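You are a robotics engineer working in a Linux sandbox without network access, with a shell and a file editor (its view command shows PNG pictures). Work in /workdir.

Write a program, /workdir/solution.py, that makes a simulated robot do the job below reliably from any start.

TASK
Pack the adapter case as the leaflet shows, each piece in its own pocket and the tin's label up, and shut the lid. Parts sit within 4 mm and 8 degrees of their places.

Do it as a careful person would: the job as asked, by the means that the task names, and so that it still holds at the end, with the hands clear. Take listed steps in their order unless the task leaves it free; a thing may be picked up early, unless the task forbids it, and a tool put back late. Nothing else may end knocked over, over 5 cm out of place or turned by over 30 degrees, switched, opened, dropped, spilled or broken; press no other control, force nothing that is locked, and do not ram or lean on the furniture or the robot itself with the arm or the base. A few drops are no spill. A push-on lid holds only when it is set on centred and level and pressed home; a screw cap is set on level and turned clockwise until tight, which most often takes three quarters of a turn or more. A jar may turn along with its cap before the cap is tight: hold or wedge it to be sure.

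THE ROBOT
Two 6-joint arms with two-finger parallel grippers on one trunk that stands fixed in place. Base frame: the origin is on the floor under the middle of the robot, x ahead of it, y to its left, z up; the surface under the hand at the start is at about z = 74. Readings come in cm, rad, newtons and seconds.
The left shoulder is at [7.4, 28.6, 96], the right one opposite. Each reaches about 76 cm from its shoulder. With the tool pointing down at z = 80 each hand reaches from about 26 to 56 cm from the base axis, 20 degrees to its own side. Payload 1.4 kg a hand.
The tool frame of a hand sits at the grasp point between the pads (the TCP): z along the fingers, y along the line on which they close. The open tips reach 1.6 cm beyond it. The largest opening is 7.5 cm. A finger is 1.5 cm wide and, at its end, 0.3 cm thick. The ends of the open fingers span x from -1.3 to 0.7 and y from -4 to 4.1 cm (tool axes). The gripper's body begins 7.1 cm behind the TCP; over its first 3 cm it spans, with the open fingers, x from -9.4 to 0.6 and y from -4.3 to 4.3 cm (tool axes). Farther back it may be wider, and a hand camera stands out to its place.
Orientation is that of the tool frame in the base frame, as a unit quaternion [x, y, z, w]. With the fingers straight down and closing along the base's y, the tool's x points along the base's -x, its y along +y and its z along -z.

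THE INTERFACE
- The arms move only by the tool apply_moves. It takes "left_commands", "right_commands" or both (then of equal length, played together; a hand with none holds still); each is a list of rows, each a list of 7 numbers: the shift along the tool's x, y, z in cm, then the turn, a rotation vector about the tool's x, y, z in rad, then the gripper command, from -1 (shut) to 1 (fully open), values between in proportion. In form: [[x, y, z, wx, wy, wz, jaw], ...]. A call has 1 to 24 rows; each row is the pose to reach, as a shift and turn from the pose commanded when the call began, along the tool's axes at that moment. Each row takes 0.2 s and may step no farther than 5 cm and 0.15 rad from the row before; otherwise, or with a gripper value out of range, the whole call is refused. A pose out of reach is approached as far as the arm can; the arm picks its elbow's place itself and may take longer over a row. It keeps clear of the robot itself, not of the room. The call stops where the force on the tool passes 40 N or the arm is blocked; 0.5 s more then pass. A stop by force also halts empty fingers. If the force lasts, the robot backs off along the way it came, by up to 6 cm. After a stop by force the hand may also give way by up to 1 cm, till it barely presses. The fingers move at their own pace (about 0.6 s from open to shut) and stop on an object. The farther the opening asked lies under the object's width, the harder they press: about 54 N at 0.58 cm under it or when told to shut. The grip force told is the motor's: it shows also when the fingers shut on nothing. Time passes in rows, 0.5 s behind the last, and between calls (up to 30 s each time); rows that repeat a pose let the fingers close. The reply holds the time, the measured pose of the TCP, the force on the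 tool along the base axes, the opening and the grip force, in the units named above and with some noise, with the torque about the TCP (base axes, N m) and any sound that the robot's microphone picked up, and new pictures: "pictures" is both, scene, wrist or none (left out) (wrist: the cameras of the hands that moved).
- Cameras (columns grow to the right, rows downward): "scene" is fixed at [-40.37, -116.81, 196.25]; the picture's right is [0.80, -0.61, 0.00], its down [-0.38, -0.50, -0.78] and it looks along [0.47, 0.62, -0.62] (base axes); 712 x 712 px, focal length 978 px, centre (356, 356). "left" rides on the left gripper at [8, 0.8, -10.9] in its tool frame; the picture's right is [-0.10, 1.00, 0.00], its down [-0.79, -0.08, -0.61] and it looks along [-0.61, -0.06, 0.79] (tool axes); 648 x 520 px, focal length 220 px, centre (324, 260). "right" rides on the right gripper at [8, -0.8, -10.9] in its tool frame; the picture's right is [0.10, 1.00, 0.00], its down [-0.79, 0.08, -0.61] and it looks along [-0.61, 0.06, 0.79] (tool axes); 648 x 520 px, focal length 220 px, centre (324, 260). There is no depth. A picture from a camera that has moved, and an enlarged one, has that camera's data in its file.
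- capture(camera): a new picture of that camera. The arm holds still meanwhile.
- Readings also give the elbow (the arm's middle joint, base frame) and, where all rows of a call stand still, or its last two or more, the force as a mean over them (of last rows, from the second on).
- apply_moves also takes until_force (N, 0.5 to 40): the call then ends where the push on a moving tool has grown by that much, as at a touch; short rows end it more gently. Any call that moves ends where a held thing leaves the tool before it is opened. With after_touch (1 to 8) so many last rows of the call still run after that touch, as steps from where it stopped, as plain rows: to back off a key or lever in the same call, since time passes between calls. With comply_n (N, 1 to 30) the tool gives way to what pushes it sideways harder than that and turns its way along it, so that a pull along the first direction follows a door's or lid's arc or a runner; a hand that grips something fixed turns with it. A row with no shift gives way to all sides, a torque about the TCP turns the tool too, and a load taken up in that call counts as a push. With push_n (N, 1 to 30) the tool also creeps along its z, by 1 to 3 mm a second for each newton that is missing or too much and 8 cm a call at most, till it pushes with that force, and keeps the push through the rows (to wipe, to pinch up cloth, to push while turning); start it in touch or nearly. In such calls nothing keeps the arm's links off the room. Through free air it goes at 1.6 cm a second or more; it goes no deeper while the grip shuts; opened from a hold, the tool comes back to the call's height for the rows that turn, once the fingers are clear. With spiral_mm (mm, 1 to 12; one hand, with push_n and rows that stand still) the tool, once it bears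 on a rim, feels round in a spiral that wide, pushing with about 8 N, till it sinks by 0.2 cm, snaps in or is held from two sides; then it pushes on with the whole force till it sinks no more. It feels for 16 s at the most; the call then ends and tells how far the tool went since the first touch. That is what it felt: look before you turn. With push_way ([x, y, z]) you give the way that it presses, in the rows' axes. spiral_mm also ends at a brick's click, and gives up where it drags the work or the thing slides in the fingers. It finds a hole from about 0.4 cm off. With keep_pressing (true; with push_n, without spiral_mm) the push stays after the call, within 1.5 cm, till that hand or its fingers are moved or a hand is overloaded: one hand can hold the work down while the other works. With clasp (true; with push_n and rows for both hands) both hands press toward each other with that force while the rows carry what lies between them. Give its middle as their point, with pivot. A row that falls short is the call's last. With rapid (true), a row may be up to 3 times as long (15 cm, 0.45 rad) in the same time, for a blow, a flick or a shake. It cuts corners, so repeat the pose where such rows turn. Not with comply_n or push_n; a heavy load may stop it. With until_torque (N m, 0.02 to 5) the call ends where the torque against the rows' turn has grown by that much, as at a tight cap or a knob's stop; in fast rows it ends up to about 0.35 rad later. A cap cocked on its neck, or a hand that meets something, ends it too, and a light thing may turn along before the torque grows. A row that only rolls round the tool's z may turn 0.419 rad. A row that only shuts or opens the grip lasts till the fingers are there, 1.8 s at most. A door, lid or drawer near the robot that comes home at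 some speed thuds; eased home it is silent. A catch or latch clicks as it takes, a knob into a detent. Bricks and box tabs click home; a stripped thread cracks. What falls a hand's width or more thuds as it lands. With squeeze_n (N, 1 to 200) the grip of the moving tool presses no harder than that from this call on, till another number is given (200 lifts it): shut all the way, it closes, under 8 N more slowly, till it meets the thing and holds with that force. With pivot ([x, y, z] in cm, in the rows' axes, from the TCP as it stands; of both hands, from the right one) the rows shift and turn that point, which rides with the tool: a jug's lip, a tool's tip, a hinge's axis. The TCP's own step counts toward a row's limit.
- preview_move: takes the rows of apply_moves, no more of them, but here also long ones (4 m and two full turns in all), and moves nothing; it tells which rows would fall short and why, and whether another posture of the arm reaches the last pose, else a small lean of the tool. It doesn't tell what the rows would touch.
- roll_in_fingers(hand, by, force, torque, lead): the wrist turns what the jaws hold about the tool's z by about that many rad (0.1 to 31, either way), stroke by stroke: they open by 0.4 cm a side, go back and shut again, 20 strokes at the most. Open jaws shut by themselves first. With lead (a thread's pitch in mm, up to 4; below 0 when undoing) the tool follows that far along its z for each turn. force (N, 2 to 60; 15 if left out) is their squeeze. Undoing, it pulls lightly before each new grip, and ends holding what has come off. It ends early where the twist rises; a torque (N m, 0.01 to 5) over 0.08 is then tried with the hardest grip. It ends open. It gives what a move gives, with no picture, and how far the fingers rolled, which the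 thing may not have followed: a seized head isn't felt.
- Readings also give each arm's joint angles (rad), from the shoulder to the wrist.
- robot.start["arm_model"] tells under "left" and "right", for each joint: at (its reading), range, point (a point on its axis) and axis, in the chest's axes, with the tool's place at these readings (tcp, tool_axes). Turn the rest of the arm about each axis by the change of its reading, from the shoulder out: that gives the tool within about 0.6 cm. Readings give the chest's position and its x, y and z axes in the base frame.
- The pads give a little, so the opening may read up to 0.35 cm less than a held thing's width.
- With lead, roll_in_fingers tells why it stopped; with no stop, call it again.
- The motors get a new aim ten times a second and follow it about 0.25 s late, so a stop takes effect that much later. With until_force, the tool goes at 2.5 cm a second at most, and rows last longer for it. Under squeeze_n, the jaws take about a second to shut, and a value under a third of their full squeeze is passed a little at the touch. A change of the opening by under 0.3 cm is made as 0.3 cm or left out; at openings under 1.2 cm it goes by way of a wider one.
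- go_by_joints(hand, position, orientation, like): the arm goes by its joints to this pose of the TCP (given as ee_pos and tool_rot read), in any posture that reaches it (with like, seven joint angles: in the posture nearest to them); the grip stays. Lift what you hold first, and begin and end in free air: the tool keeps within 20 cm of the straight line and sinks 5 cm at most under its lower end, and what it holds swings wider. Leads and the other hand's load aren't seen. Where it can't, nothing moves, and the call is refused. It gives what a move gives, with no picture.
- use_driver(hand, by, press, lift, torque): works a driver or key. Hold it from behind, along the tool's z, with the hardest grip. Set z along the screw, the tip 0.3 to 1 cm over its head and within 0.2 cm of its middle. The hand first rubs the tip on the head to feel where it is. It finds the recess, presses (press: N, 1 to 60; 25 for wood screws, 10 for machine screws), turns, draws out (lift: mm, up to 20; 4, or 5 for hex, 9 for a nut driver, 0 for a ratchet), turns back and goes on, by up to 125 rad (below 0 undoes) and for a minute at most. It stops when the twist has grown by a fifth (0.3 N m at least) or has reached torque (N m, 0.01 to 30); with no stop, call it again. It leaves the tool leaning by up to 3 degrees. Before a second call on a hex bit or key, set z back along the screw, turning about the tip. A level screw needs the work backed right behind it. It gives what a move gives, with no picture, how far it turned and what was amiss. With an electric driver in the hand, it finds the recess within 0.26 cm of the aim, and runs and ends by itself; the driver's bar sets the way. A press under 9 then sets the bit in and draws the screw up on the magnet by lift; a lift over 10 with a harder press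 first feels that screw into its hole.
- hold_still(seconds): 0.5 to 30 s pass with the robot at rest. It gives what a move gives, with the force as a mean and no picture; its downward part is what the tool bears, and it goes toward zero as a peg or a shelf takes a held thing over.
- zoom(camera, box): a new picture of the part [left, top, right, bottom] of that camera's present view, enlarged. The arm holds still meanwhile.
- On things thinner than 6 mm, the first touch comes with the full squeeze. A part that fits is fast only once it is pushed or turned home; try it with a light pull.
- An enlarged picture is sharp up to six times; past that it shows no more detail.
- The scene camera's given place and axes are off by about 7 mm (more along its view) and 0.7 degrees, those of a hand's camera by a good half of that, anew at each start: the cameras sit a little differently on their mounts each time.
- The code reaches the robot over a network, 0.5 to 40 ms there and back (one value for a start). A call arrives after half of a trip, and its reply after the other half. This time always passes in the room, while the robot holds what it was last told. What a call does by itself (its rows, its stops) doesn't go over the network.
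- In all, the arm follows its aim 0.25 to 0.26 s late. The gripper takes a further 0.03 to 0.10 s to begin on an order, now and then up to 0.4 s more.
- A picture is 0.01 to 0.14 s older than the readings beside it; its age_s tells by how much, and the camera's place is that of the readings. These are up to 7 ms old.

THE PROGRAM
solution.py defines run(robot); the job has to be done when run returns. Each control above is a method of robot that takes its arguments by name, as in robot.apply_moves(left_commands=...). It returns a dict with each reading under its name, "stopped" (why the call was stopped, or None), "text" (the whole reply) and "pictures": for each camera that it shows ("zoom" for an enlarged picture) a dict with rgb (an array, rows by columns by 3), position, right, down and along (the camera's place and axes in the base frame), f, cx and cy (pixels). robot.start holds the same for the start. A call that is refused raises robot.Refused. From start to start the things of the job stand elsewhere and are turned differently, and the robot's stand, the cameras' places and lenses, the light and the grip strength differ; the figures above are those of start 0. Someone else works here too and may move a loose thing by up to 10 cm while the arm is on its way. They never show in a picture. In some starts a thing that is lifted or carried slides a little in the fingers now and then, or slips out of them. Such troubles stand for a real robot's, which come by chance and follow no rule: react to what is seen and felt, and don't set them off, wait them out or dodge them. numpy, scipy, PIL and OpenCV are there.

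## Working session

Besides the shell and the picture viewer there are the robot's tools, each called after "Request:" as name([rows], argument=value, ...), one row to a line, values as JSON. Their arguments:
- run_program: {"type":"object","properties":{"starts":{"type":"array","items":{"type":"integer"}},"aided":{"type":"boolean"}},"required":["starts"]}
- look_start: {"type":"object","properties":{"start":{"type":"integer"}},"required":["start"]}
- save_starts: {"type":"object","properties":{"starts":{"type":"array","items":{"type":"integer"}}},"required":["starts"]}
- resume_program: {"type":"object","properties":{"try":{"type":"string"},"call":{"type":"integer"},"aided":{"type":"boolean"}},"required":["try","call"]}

Start 0 reads:
time_s: 0.0
left_ee_pos: [26.92, 4.9, 96.15]
left_tool_rot: [0.001, 1.0, 0.0, 0.002]
left_force: [0.4, 0.1, 0.6]
left_ft_torque: [0.03, 0.0, -0.01]
left_opening: 7.5
left_grasp_force: 0.1
left_joint angles: [0.782, 0.323, 0.0, 1.522, 1.295, 1.573, 0.78]
left_elbow: [13.3, 22.7, 121.0]
right_ee_pos: [32.02, -23.08, 99.16]
right_tool_rot: [0.001, 1.0, 0.002, -0.001]
right_force: [-0.7, 0.4, -0.2]
right_ft_torque: [0.02, 0.02, 0.02]
right_opening: 7.5
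right_grasp_force: 0.0
right_joint angles: [0.222, 0.154, 0.0, 1.614, 1.375, 1.567, 0.223]
right_elbow: [11.89, -28.7, 122.1]
chest position: [0.01, 0.01, 96.0]
chest axes: [[1.0, -0.0002, 0.0], [0.0002, 1.0, 0.0], [0.0, 0.0, 1.0]]
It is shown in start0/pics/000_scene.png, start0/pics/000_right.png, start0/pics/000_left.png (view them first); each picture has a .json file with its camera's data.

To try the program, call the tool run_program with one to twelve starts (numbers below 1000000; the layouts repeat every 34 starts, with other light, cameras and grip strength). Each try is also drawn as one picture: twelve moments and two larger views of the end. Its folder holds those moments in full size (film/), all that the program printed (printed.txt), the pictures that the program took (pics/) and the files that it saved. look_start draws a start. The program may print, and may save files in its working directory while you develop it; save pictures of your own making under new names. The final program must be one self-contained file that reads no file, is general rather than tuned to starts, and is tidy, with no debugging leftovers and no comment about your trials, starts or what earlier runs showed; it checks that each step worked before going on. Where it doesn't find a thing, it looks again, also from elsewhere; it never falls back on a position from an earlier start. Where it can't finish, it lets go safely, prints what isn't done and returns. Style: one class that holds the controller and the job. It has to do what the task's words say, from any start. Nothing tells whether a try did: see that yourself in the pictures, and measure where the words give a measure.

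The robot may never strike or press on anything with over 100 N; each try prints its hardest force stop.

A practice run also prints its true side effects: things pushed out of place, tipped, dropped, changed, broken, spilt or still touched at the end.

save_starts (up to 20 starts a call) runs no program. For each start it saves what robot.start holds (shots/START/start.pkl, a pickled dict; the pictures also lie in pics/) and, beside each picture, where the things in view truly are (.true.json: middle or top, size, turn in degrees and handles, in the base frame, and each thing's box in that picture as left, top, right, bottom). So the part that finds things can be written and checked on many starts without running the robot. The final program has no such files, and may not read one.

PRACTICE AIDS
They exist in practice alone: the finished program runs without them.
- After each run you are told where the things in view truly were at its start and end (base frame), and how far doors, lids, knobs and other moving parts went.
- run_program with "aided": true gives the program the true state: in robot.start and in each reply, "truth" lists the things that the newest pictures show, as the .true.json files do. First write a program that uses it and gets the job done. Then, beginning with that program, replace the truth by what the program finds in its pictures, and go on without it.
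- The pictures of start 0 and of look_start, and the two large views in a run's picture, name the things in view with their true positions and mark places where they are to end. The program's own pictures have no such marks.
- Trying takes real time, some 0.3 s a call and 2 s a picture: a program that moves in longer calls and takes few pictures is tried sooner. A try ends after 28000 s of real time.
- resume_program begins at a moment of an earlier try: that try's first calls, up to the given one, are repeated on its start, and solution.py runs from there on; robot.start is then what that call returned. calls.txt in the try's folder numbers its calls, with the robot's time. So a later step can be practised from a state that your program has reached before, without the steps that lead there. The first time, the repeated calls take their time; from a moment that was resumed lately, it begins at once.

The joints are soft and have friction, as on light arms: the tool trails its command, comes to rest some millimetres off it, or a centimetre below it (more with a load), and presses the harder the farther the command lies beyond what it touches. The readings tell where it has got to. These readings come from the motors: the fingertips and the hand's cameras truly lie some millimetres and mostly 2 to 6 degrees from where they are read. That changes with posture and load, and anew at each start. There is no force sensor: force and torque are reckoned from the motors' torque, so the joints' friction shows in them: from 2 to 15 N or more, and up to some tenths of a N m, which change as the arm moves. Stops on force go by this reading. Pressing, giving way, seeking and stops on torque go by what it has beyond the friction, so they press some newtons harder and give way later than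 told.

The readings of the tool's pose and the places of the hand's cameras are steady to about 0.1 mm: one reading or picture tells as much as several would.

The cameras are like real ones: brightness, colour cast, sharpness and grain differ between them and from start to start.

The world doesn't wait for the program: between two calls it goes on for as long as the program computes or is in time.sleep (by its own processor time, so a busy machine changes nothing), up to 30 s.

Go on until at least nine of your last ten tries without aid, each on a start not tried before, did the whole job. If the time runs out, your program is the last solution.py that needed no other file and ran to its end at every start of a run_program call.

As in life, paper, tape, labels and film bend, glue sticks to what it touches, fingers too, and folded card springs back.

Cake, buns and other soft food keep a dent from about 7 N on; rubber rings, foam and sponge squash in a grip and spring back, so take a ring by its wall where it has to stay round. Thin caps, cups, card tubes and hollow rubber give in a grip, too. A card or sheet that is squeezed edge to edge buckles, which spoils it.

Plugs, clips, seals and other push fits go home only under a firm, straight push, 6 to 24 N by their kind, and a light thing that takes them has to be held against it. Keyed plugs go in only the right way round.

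```bash
cd /workdir; ls -laR . | head -50; cat start0/pics/*.json; nproc; free -g; python3 -c "import cv2, scipy, numpy; print(cv2.__version__, scipy.__version__, numpy.__version__)"
```

```text
.:
total 16
drwxr-xr-x  4 agent agent 4096 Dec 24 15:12 .
drwxr-xr-x 22 root  root  4096 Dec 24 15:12 ..
drwxr-xr-x  2 agent agent 4096 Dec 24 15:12 pics
drwxr-xr-x  3 agent agent 4096 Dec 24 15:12 start0

./pics:
total 8
drwxr-xr-x 2 agent agent 4096 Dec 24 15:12 .
drwxr-xr-x 4 agent agent 4096 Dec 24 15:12 ..

./start0:
total 12
drwxr-xr-x 3 agent agent 4096 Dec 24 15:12 .
drwxr-xr-x 4 agent agent 4096 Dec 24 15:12 ..
drwxr-xr-x 2 agent agent 4096 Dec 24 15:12 pics

./start0/pics:
total 1732
drwxr-xr-x 2 agent agent   4096 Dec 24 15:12 .
drwxr-xr-x 3 agent agent   4096 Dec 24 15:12 ..
-rw-r--r-- 1 agent agent    195 Jan  1  1970 000_left.json
-rw-r--r-- 1 agent agent 459064 Jan  1  1970 000_left.png
-rw-r--r-- 1 agent agent    197 Jan  1  1970 000_right.json
-rw-r--r-- 1 agent agent 538225 Jan  1  1970 000_right.png
-rw-r--r-- 1 agent agent    198 Jan  1  1970 000_scene.json
-rw-r--r-- 1 agent agent 746185 Jan  1  1970 000_scene.png
{"position": [18.85, 5.68, 107.13], "right": [0.099, 0.9951, 0.0002], "down": [0.7837, -0.0781, 0.6162], "along": [0.6132, -0.0608, -0.7876], "f": 219.7, "cx": 324.0, "cy": 260.0, "age_s": 0.051}{"position": [24.08, -23.84, 110.13], "right": [-0.0966, 0.9953, 0.0026], "down": [0.7878, 0.0749, 0.6115], "along": [0.6084, 0.0611, -0.7912], "f": 219.7, "cx": 324.0, "cy": 260.0, "age_s": 0.033}{"position": [-40.37, -116.81, 196.25], "right": [0.7953, -0.6063, 0.0], "down": [-0.3777, -0.4955, -0.7822], "along": [0.4742, 0.6221, -0.623], "f": 978.1, "cx": 356.0, "cy": 356.0, "age_s": 0.041}2
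               total        used        free      shared  buff/cache   available
Mem:               3           0           3           0           0           3
Swap:              0           0           0
4.12.0 1.16.1 2.3.5
```

View /workdir/start0/pics/000_scene.png

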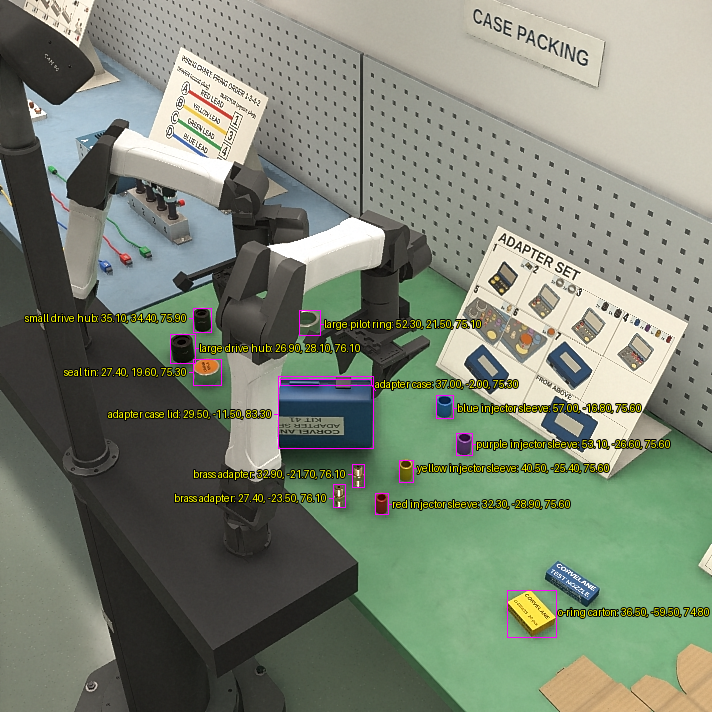

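View /workdir/start0/pics/000_right.png

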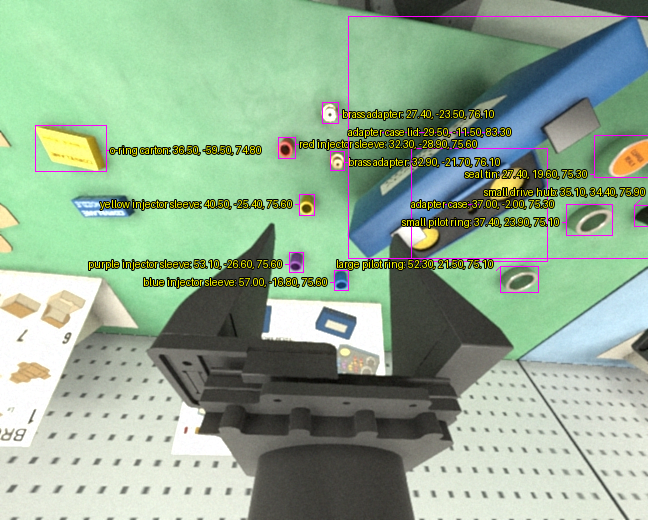

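View /workdir/start0/pics/000_left.png

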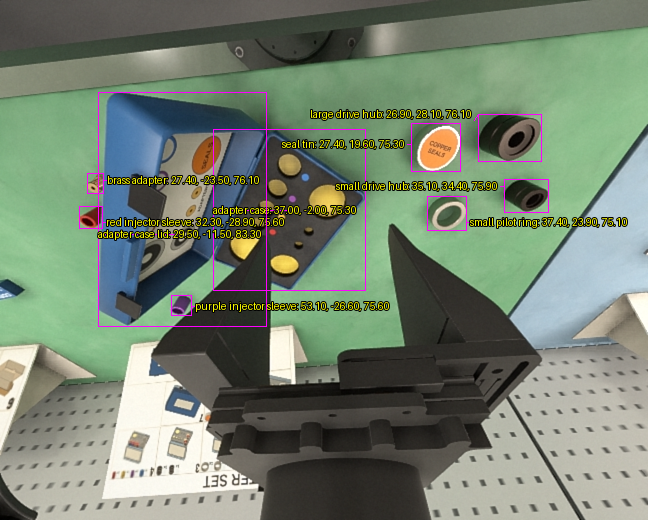

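Request:
save_starts(starts=[0,1,2,3,4,5,6,7,8,9,10,11,12,13,14,15,16,17,18,19])

```text
shots/0: start.pkl, pics/000_scene.true.json, pics/000_right.true.json, pics/000_left.true.json
shots/1: start.pkl, pics/000_scene.true.json, pics/000_right.true.json, pics/000_left.true.json
shots/2: start.pkl, pics/000_scene.true.json, pics/000_right.true.json, pics/000_left.true.json
shots/3: start.pkl, pics/000_scene.true.json, pics/000_right.true.json, pics/000_left.true.json
shots/4: start.pkl, pics/000_scene.true.json, pics/000_right.true.json, pics/000_left.true.json
shots/5: start.pkl, pics/000_scene.true.json, pics/000_right.true.json, pics/000_left.true.json
shots/6: start.pkl, pics/000_scene.true.json, pics/000_right.true.json, pics/000_left.true.json
shots/7: start.pkl, pics/000_scene.true.json, pics/000_right.true.json, pics/000_left.true.json
shots/8: start.pkl, pics/000_scene.true.json, pics/000_right.true.json, pics/000_left.true.json
shots/9: start.pkl, pics/000_scene.true.json, pics/000_right.true.json, pics/000_left.true.json
shots/10: start.pkl, pics/000_scene.true.json, pics/000_right.true.json, pics/000_left.true.json
shots/11: start.pkl, pics/000_scene.true.json, pics/000_right.true.json, pics/000_left.true.json
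shots/12: start.pkl, pics/000_scene.true.json, pics/000_right.true.json, pics/000_left.true.json
shots/13: start.pkl, pics/000_scene.true.json, pics/000_right.true.json, pics/000_left.true.json
shots/14: start.pkl, pics/000_scene.true.json, pics/000_right.true.json, pics/000_left.true.json
shots/15: start.pkl, pics/000_scene.true.json, pics/000_right.true.json, pics/000_left.true.json
shots/16: start.pkl, pics/000_scene.true.json, pics/000_right.true.json, pics/000_left.true.json
shots/17: start.pkl, pics/000_scene.true.json, pics/000_right.true.json, pics/000_left.true.json
shots/18: start.pkl, pics/000_scene.true.json, pics/000_right.true.json, pics/000_left.true.json
shots/19: start.pkl, pics/000_scene.true.json, pics/000_right.true.json, pics/000_left.true.json
```

Request:
look_start(start=1)

```text
time_s: 0.0
left_ee_pos: [25.58, 9.07, 99.68]
left_tool_rot: [0.001, 1.0, -0.004, -0.003]
left_force: [-0.9, -0.8, -0.1]
left_ft_torque: [0.0, 0.01, -0.01]
left_opening: 7.5
left_grasp_force: 0.1
left_joint angles: [0.712, 0.176, 0.0, 1.567, 1.396, 1.56, 0.71]
left_elbow: [11.01, 25.61, 121.99]
right_ee_pos: [33.37, -21.01, 96.01]
right_tool_rot: [0.0, 1.0, 0.003, -0.002]
right_force: [-0.2, -0.2, -0.5]
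right_ft_torque: [0.01, 0.0, -0.01]
right_opening: 7.5
right_grasp_force: 0.0
right_joint angles: [0.272, 0.225, 0.0, 1.655, 1.264, 1.566, 0.274]
right_elbow: [13.61, -27.91, 121.7]
chest position: [0.01, -0.0, 95.99]
chest axes: [[1.0, -0.0002, 0.0], [0.0002, 1.0, 0.0], [0.0, 0.0, 1.0]]
pictures: runs/002_start1/pics/000_scene.png, runs/002_start1/pics/000_right.png, runs/002_start1/pics/000_left.png
```

```bash
cd /workdir; ls -R shots/0 runs; for f in shots/0/pics/*.true.json; do echo $f; cat $f; echo; done; python3 -c "
import pickle
d=pickle.load(open('shots/0/start.pkl','rb'))
for k,v in d.items():
    if k=='pictures':
        for c,p in v.items(): print(c,{a:(b.shape if hasattr(b,'shape') and b.ndim>1 else b) for a,b in p.items()})
    else: print(k,repr(v))
"
```

```text
runs:
002_start1

runs/002_start1:
pics

runs/002_start1/pics:
000_left.json
000_left.png
000_right.json
000_right.png
000_scene.json
000_scene.png

shots/0:
pics
start.pkl

shots/0/pics:
000_left.json
000_left.png
000_left.true.json
000_right.json
000_right.png
000_right.true.json
000_scene.json
000_scene.png
000_scene.true.json
shots/0/pics/000_left.true.json
{"time_s": 0.0, "things": [{"name": "adapter case", "centre": [37.0, -2.0, 75.3], "size": [23.0, 15.0, 2.6], "yaw": 142.0, "tilt": 0, "foot_top_z": [74.0, 76.6], "box": [213, 129, 365, 290]}, {"name": "large pilot ring", "centre": [52.3, 21.5, 75.1], "size": [6.0, 6.0, 2.2], "yaw": 64.0, "tilt": 0, "foot_top_z": [74.0, 76.2]}, {"name": "large drive hub", "centre": [26.9, 28.1, 76.1], "size": [4.5, 4.5, 4.2], "yaw": 88.0, "tilt": 0, "foot_top_z": [74.0, 78.2], "box": [478, 114, 541, 161]}, {"name": "small pilot ring", "centre": [37.4, 23.9, 75.1], "size": [5.0, 5.0, 2.2], "yaw": -125.0, "tilt": 0, "foot_top_z": [74.0, 76.2], "box": [427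, 196, 466, 230]}, {"name": "small drive hub", "centre": [35.1, 34.4, 75.9], "size": [3.5, 3.5, 3.8], "yaw": -65.0, "tilt": 0, "foot_top_z": [74.0, 77.8], "box": [504, 179, 548, 212]}, {"name": "red injector sleeve", "centre": [32.3, -28.9, 75.6], "size": [2.0, 2.0, 3.2], "yaw": 153.0, "tilt": 0, "foot_top_z": [74.0, 77.2], "box": [79, 206, 102, 228]}, {"name": "yellow injector sleeve", "centre": [40.5, -25.4, 75.6], "size": [2.3, 2.3, 3.2], "yaw": 128.0, "tilt": 0, "foot_top_z": [74.0, 77.2]}, {"name": "purple injector sleeve", "centre": [53.1, -26.6, 75.6], "size": [2.6, 2.6, 3.2], "yaw": -164.0, "tilt": 0, "foot_top_z": [74.0, 77.2], "box": [171, 295, 191, 315]}, {"name": "blue injector sleeve", "centre": [57.0, -16.8, 75.6], "size": [2.9, 2.9, 3.2], "yaw": -60.0, "tilt": 0, "foot_top_z": [74.0, 77.2]}, {"name": "brass adapter", "centre": [27.4, -23.5, 76.1], "size": [2.2, 1.9, 4.2], "yaw": -61.0, "tilt": 0, "foot_top_z": [74.0, 78.2], "box": [87, 173, 103, 193]}, {"name": "brass adapter", "centre": [32.9, -21.7, 76.1], "size": [2.2, 1.9, 4.2], "yaw": -169.0, "tilt": 0, "foot_top_z": [74.0, 78.2]}, {"name": "seal tin", "centre": [27.4, 19.6, 75.3], "size": [5.2, 5.2, 2.6], "yaw": 69.0, "tilt": 0, "foot_top_z": [74.0, 76.6], "box": [411, 123, 460, 171]}, {"name": "adapter case lid", "centre": [29.5, -11.5, 83.3], "handles": [[29.5, -11.4, 91.6]], "moves": "turns", "axis": [0.78, -0.62, 0.0], "pivot": [32.3, -7.9, 76.6], "now": 105.0, "shut_open": [0.0, 105.0], "box": [98, 92, 266, 326]}, {"name": "o-ring carton", "centre": [36.5, -59.5, 74.8], "size": [6.0, 4.4, 1.7], "yaw": -96.0, "tilt": 0, "foot_top_z": [74.0, 75.7]}]}
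shots/0/pics/000_right.true.json
{"time_s": 0.0, "things": [{"name": "adapter case", "centre": [37.0, -2.0, 75.3], "size": [23.0, 15.0, 2.6], "yaw": 142.0, "tilt": 0, "foot_top_z": [74.0, 76.6], "box": [411, 148, 547, 261]}, {"name": "large pilot ring", "centre": [52.3, 21.5, 75.1], "size": [6.0, 6.0, 2.2], "yaw": 64.0, "tilt": 0, "foot_top_z": [74.0, 76.2], "box": [500, 266, 538, 292]}, {"name": "large drive hub", "centre": [26.9, 28.1, 76.1], "size": [4.5, 4.5, 4.2], "yaw": 88.0, "tilt": 0, "foot_top_z": [74.0, 78.2]}, {"name": "small pilot ring", "centre": [37.4, 23.9, 75.1], "size": [5.0, 5.0, 2.2], "yaw": -125.0, "tilt": 0, "foot_top_z": [74.0, 76.2], "box": [566, 204, 612, 235]}, {"name": "small drive hub", "centre": [35.1, 34.4, 75.9], "size": [3.5, 3.5, 3.8], "yaw": -65.0, "tilt": 0, "foot_top_z": [74.0, 77.8], "box": [634, 205, 648, 226]}, {"name": "red injector sleeve", "centre": [32.3, -28.9, 75.6], "size": [2.0, 2.0, 3.2], "yaw": 153.0, "tilt": 0, "foot_top_z": [74.0, 77.2], "box": [278, 137, 295, 158]}, {"name": "yellow injector sleeve", "centre": [40.5, -25.4, 75.6], "size": [2.3, 2.3, 3.2], "yaw": 128.0, "tilt": 0, "foot_top_z": [74.0, 77.2], "box": [299, 194, 314, 215]}, {"name": "purple injector sleeve", "centre": [53.1, -26.6, 75.6], "size": [2.6, 2.6, 3.2], "yaw": -164.0, "tilt": 0, "foot_top_z": [74.0, 77.2], "box": [289, 252, 303, 272]}, {"name": "blue injector sleeve", "centre": [57.0, -16.8, 75.6], "size": [2.9, 2.9, 3.2], "yaw": -60.0, "tilt": 0, "foot_top_z": [74.0, 77.2], "box": [334, 270, 348, 290]}, {"name": "brass adapter", "centre": [27.4, -23.5, 76.1], "size": [2.2, 1.9, 4.2], "yaw": -61.0, "tilt": 0, "foot_top_z": [74.0, 78.2], "box": [322, 102, 338, 123]}, {"name": "brass adapter", "centre": [32.9, -21.7, 76.1], "size": [2.2, 1.9, 4.2], "yaw":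 -169.0, "tilt": 0, "foot_top_z": [74.0, 78.2], "box": [330, 151, 344, 170]}, {"name": "seal tin", "centre": [27.4, 19.6, 75.3], "size": [5.2, 5.2, 2.6], "yaw": 69.0, "tilt": 0, "foot_top_z": [74.0, 76.6], "box": [594, 135, 648, 177]}, {"name": "adapter case lid", "centre": [29.5, -11.5, 83.3], "handles": [[29.5, -11.4, 91.6]], "moves": "turns", "axis": [0.78, -0.62, 0.0], "pivot": [32.3, -7.9, 76.6], "now": 105.0, "shut_open": [0.0, 105.0], "box": [348, 16, 648, 258]}, {"name": "o-ring carton", "centre": [36.5, -59.5, 74.8], "size": [6.0, 4.4, 1.7], "yaw": -96.0, "tilt": 0, "foot_top_z": [74.0, 75.7], "box": [35, 125, 106, 171]}]}
shots/0/pics/000_scene.true.json
{"time_s": 0.0, "things": [{"name": "adapter case", "centre": [37.0, -2.0, 75.3], "size": [23.0, 15.0, 2.6], "yaw": 142.0, "tilt": 0, "foot_top_z": [74.0, 76.6], "box": [280, 379, 371, 385]}, {"name": "large pilot ring", "centre": [52.3, 21.5, 75.1], "size": [6.0, 6.0, 2.2], "yaw": 64.0, "tilt": 0, "foot_top_z": [74.0, 76.2], "box": [299, 310, 320, 335]}, {"name": "large drive hub", "centre": [26.9, 28.1, 76.1], "size": [4.5, 4.5, 4.2], "yaw": 88.0, "tilt": 0, "foot_top_z": [74.0, 78.2], "box": [170, 334, 195, 363]}, {"name": "small pilot ring", "centre": [37.4, 23.9, 75.1], "size": [5.0, 5.0, 2.2], "yaw": -125.0, "tilt": 0, "foot_top_z": [74.0, 76.2]}, {"name": "small drive hub", "centre": [35.1, 34.4, 75.9], "size": [3.5, 3.5, 3.8], "yaw": -65.0, "tilt": 0, "foot_top_z": [74.0, 77.8], "box": [193, 308, 211, 332]}, {"name": "red injector sleeve", "centre": [32.3, -28.9, 75.6], "size": [2.0, 2.0, 3.2], "yaw": 153.0, "tilt": 0, "foot_top_z": [74.0, 77.2], "box": [375, 493, 388, 514]}, {"name": "yellow injector sleeve", "centre": [40.5, -25.4, 75.6], "size": [2.3, 2.3, 3.2], "yaw": 128.0, "tilt": 0, "foot_top_z":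 [74.0, 77.2], "box": [399, 460, 413, 482]}, {"name": "purple injector sleeve", "centre": [53.1, -26.6, 75.6], "size": [2.6, 2.6, 3.2], "yaw": -164.0, "tilt": 0, "foot_top_z": [74.0, 77.2], "box": [456, 433, 472, 455]}, {"name": "blue injector sleeve", "centre": [57.0, -16.8, 75.6], "size": [2.9, 2.9, 3.2], "yaw": -60.0, "tilt": 0, "foot_top_z": [74.0, 77.2], "box": [436, 395, 453, 418]}, {"name": "brass adapter", "centre": [27.4, -23.5, 76.1], "size": [2.2, 1.9, 4.2], "yaw": -61.0, "tilt": 0, "foot_top_z": [74.0, 78.2], "box": [333, 484, 345, 507]}, {"name": "brass adapter", "centre": [32.9, -21.7, 76.1], "size": [2.2, 1.9, 4.2], "yaw": -169.0, "tilt": 0, "foot_top_z": [74.0, 78.2], "box": [352, 464, 364, 487]}, {"name": "seal tin", "centre": [27.4, 19.6, 75.3], "size": [5.2, 5.2, 2.6], "yaw": 69.0, "tilt": 0, "foot_top_z": [74.0, 76.6], "box": [193, 359, 221, 385]}, {"name": "adapter case lid", "centre": [29.5, -11.5, 83.3], "handles": [[29.5, -11.4, 91.6]], "moves": "turns", "axis": [0.78, -0.62, 0.0], "pivot": [32.3, -7.9, 76.6], "now": 105.0, "shut_open": [0.0, 105.0], "box": [278, 376, 373, 448]}, {"name": "o-ring carton", "centre": [36.5, -59.5, 74.8], "size": [6.0, 4.4, 1.7], "yaw": -96.0, "tilt": 0, "foot_top_z": [74.0, 75.7], "box": [507, 590, 556, 637]}]}
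stopped None
text 'time_s: 0.0\nleft_ee_pos: [26.92, 4.9, 96.15]\nleft_tool_rot: [0.001, 1.0, 0.0, 0.002]\nleft_force: [0.4, 0.1, 0.6]\nleft_ft_torque: [0.03, 0.0, -0.01]\nleft_opening: 7.5\nleft_grasp_force: 0.1\nleft_joint angles: [0.782, 0.323, 0.0, 1.522, 1.295, 1.573, 0.78]\nleft_elbow: [13.3, 22.7, 121.0]\nright_ee_pos: [32.02, -23.08, 99.16]\nright_tool_rot: [0.001, 1.0, 0.002, -0.001]\nright_force: [-0.7, 0.4, -0.2]\nright_ft_torque: [0.02, 0.02, 0.02]\nright_opening: 7.5\nright_grasp_force: 0.0\nright_joint angles: [0.222, 0.154, 0.0, 1.614, 1.375, 1.567, 0.223]\nright_elbow: [11.89, -28.7, 122.1]\nchest position: [0.01, 0.01, 96.0]\nchest axes: [[1.0, -0.0002, 0.0], [0.0002, 1.0, 0.0], [0.0, 0.0, 1.0]]'
time_s 0.0
left_ee_pos [26.92, 4.9, 96.15]
left_tool_rot [0.001, 1.0, 0.0, 0.002]
left_force [0.4, 0.1, 0.6]
left_ft_torque [0.03, 0.0, -0.01]
left_opening 7.5
left_grasp_force 0.1
left_joint angles [0.782, 0.323, 0.0, 1.522, 1.295, 1.573, 0.78]
left_elbow [13.3, 22.7, 121.0]
right_ee_pos [32.02, -23.08, 99.16]
right_tool_rot [0.001, 1.0, 0.002, -0.001]
right_force [-0.7, 0.4, -0.2]
right_ft_torque [0.02, 0.02, 0.02]
right_opening 7.5
right_grasp_force 0.0
right_joint angles [0.222, 0.154, 0.0, 1.614, 1.375, 1.567, 0.223]
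right_elbow [11.89, -28.7, 122.1]
chest position [0.01, 0.01, 96.0]
chest axes [[1.0, -0.0002, 0.0], [0.0002, 1.0, 0.0], [0.0, 0.0, 1.0]]
scene {'position': array([ -40.37, -116.81,  196.25]), 'right': array([ 0.7953, -0.6063,  0.    ]), 'down': array([-0.3777, -0.4955, -0.7822]), 'along': array([ 0.4742,  0.6221, -0.623 ]), 'f': 978.1, 'cx': 356.0, 'cy': 356.0, 'age_s': 0.041, 'rgb': (712, 712, 3)}
right {'position': array([ 24.08, -23.84, 110.13]), 'right': array([-0.0966,  0.9953,  0.0026]), 'down': array([0.7878, 0.0749, 0.6115]), 'along': array([ 0.6084,  0.0611, -0.7912]), 'f': 219.7, 'cx': 324.0, 'cy': 260.0, 'age_s': 0.033, 'rgb': (520, 648, 3)}
left {'position': array([ 18.85,   5.68, 107.13]), 'right': array([9.900e-02, 9.951e-01, 2.000e-04]), 'down': array([ 0.7837, -0.0781,  0.6162]), 'along': array([ 0.6132, -0.0608, -0.7876]), 'f': 219.7, 'cx': 324.0, 'cy': 260.0, 'age_s': 0.051, 'rgb': (520, 648, 3)}
arm_model {'left': {'at': [0.78261, 0.32219, 0.0, 1.52193, 1.29434, 1.57324, 0.78016], 'range': [[-2.58309, 3.01942], [-1.53589, 2.05949], [0.0, 0.0], [0.03491, 3.05433], [-1.53589, 1.53589], [0.03491, 3.10669], [-2.05949, 2.05949]], 'point': [[6.0, 30.0, -4.09], [7.42, 28.59, 0.0], [7.42, 28.59, 0.0], [13.35, 22.69, 25.04], [31.22, 4.92, 24.2], [34.04, 2.12, 16.82], [31.25, 4.9, 13.27]], 'axis': [[0.0, 0.0, -1.0], [0.7051, 0.7091, 0.0], [0.0, 0.0, 0.0], [0.7051, 0.7091, 0.0], [0.7051, 0.7091, 0.0], [0.7091, -0.7051, 0.003], [-0.0039, 0.0004, 1.0]], 'slides': [False, False, False, False, False, False, False], 'tcp': [26.9, 4.91, 0.16], 'tool_axes': [[-1.0, 0.0024, -0.0039], [0.0024, 1.0, -0.0004], [0.0039, -0.0004, -1.0]]}, 'right': {'at': [0.22218, 0.15289, 0.0, 1.61513, 1.37514, 1.56765, 0.22393], 'range': [[-2.58309, 3.01942], [-1.53589, 2.05949], [0.0, 0.0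], [0.03491, 3.05433], [-1.53589, 1.53589], [0.03491, 3.10669], [-2.05949, 2.05949]], 'point': [[6.0, -30.0, -4.09], [7.95, -29.56, 0.0], [7.95, -29.56, 0.0], [11.87, -28.67, 26.09], [36.45, -23.12, 27.18], [40.29, -22.25, 19.77], [36.43, -23.11, 16.25]], 'axis': [[0.0, 0.0, 1.0], [-0.2203, 0.9754, 0.0], [0.0, 0.0, 0.0], [-0.2203, 0.9754, 0.0], [-0.2203, 0.9754, 0.0], [-0.9754, -0.2203, 0.0016], [-0.0023, 0.0027, -1.0]], 'slides': [False, False, False, False, False, False, False], 'tcp': [32.0, -23.07, 3.16], 'tool_axes': [[-1.0, 0.0018, 0.0023], [0.0018, 1.0, 0.0027], [-0.0023, 0.0027, -1.0]]}}
```

View /workdir/runs/002_start1/pics/000_scene.png

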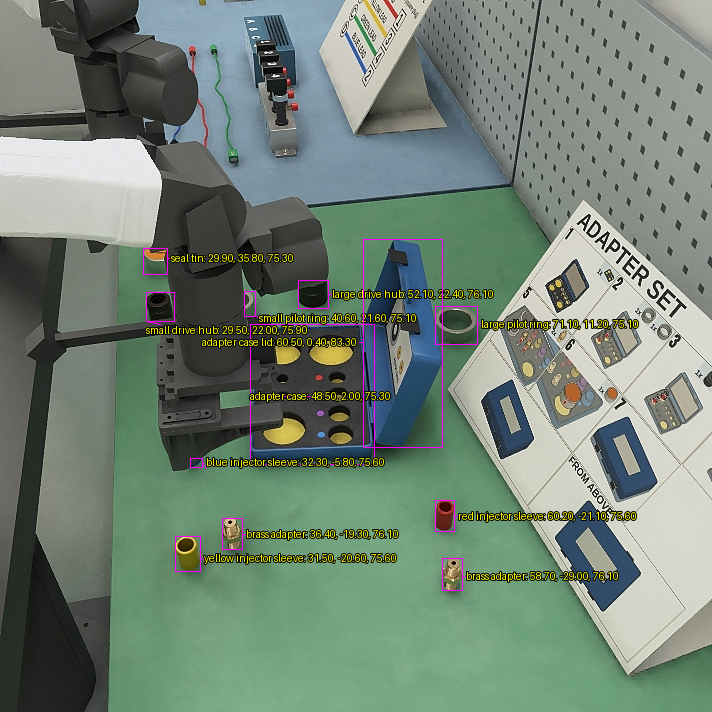

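View /workdir/runs/002_start1/pics/000_left.png

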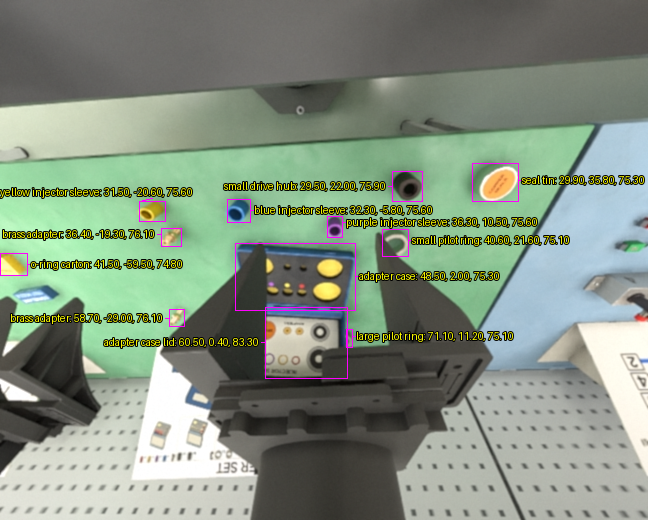

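Request:
save_starts(starts=[20,21,22,23,24,25,26,27,28,29,30,31,32,33])

```text
shots/20: start.pkl, pics/000_scene.true.json, pics/000_right.true.json, pics/000_left.true.json
shots/21: start.pkl, pics/000_scene.true.json, pics/000_right.true.json, pics/000_left.true.json
shots/22: start.pkl, pics/000_scene.true.json, pics/000_right.true.json, pics/000_left.true.json
shots/23: start.pkl, pics/000_scene.true.json, pics/000_right.true.json, pics/000_left.true.json
shots/24: start.pkl, pics/000_scene.true.json, pics/000_right.true.json, pics/000_left.true.json
shots/25: start.pkl, pics/000_scene.true.json, pics/000_right.true.json, pics/000_left.true.json
shots/26: start.pkl, pics/000_scene.true.json, pics/000_right.true.json, pics/000_left.true.json
shots/27: start.pkl, pics/000_scene.true.json, pics/000_right.true.json, pics/000_left.true.json
shots/28: start.pkl, pics/000_scene.true.json, pics/000_right.true.json, pics/000_left.true.json
shots/29: start.pkl, pics/000_scene.true.json, pics/000_right.true.json, pics/000_left.true.json
shots/30: start.pkl, pics/000_scene.true.json, pics/000_right.true.json, pics/000_left.true.json
shots/31: start.pkl, pics/000_scene.true.json, pics/000_right.true.json, pics/000_left.true.json
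shots/32: start.pkl, pics/000_scene.true.json, pics/000_right.true.json, pics/000_left.true.json
shots/33: start.pkl, pics/000_scene.true.json, pics/000_right.true.json, pics/000_left.true.json
```

```bash
cd /workdir; mkdir -p dev; cat > dev/lay.py <<'E'
import json,glob,pickle,numpy as np
def truth(s):
    out={}
    for f in sorted(glob.glob(f'/workdir/shots/{s}/pics/*.true.json')):
        th=json.load(open(f))['things']
        for t in th:
            key=(t['name'],tuple(t['centre']))
            out[key]=t
    return list(out.values())
if __name__=='__main__':
  for s in range(34):
    T=truth(s); d=pickle.load(open(f'shots/{s}/start.pkl','rb'))
    print('---',s,'scene',d['scene']['position'],d['scene']['f'],d['left']['f'],d['right']['f'],d['left_ee_pos'],d['right_ee_pos'], d['chest position'])
    print('   '+'; '.join(f"{''.join(w[0] for w in t['name'].split())} {t['centre'][:2]} "+(f"y{t.get('yaw')} t{t.get('tilt')} z{t['foot_top_z']}" if t['name'] in('adapter case',) else '')+(f"TILT{t['tilt']}" if t.get('tilt') else '')+(f"now{t['now']}" if 'now' in t else '') for t in T))
E
python3 dev/lay.py; python3 - <<'E'
import sys; sys.path.insert(0,'/workdir/dev')
from lay import *
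S={}
for s in range(34):
    for t in truth(s): S.setdefault(t['name'],set()).add(tuple(t.get('size',())))
for k,v in S.items(): print(k,v)
E
```

```text
adapter case {(23.0, 15.0, 2.6)}
large pilot ring {(6.0, 6.0, 2.2)}
large drive hub {(4.5, 4.5, 4.2)}
small pilot ring {(5.0, 5.0, 2.2)}
small drive hub {(3.5, 3.5, 3.8)}
red injector sleeve {(2.0, 2.0, 3.2)}
yellow injector sleeve {(2.3, 2.3, 3.2)}
purple injector sleeve {(2.6, 2.6, 3.2)}
blue injector sleeve {(2.9, 2.9, 3.2)}
brass adapter {(2.2, 1.9, 4.2)}
seal tin {(5.2, 5.2, 2.6)}
adapter case lid {()}
o-ring carton {(6.0, 4.4, 1.7)}
blue square plug {(1.8, 1.6, 4.8)}
yellow square plug {(1.8, 1.6, 4.8)}
red square plug {(1.8, 1.6, 4.8)}
green square plug {(1.8, 1.6, 4.8)}
leaflet {(42.0, 19.3, 26.5)}
nozzle carton {(7.8, 3.2, 1.8)}
brown mailer left inner wall {()}
brown mailer left wall top {()}Traceback (most recent call last):
  File "/workdir/dev/lay.py", line 13, in <module>
    print('---',s,'scene',d['scene']['position'],d['scene']['f'],d['left']['f'],d['right']['f'],d['left_ee_pos'],d['right_ee_pos'], d['chest position'])
                          ~^^^^^^^^^
KeyError: 'scene'
```

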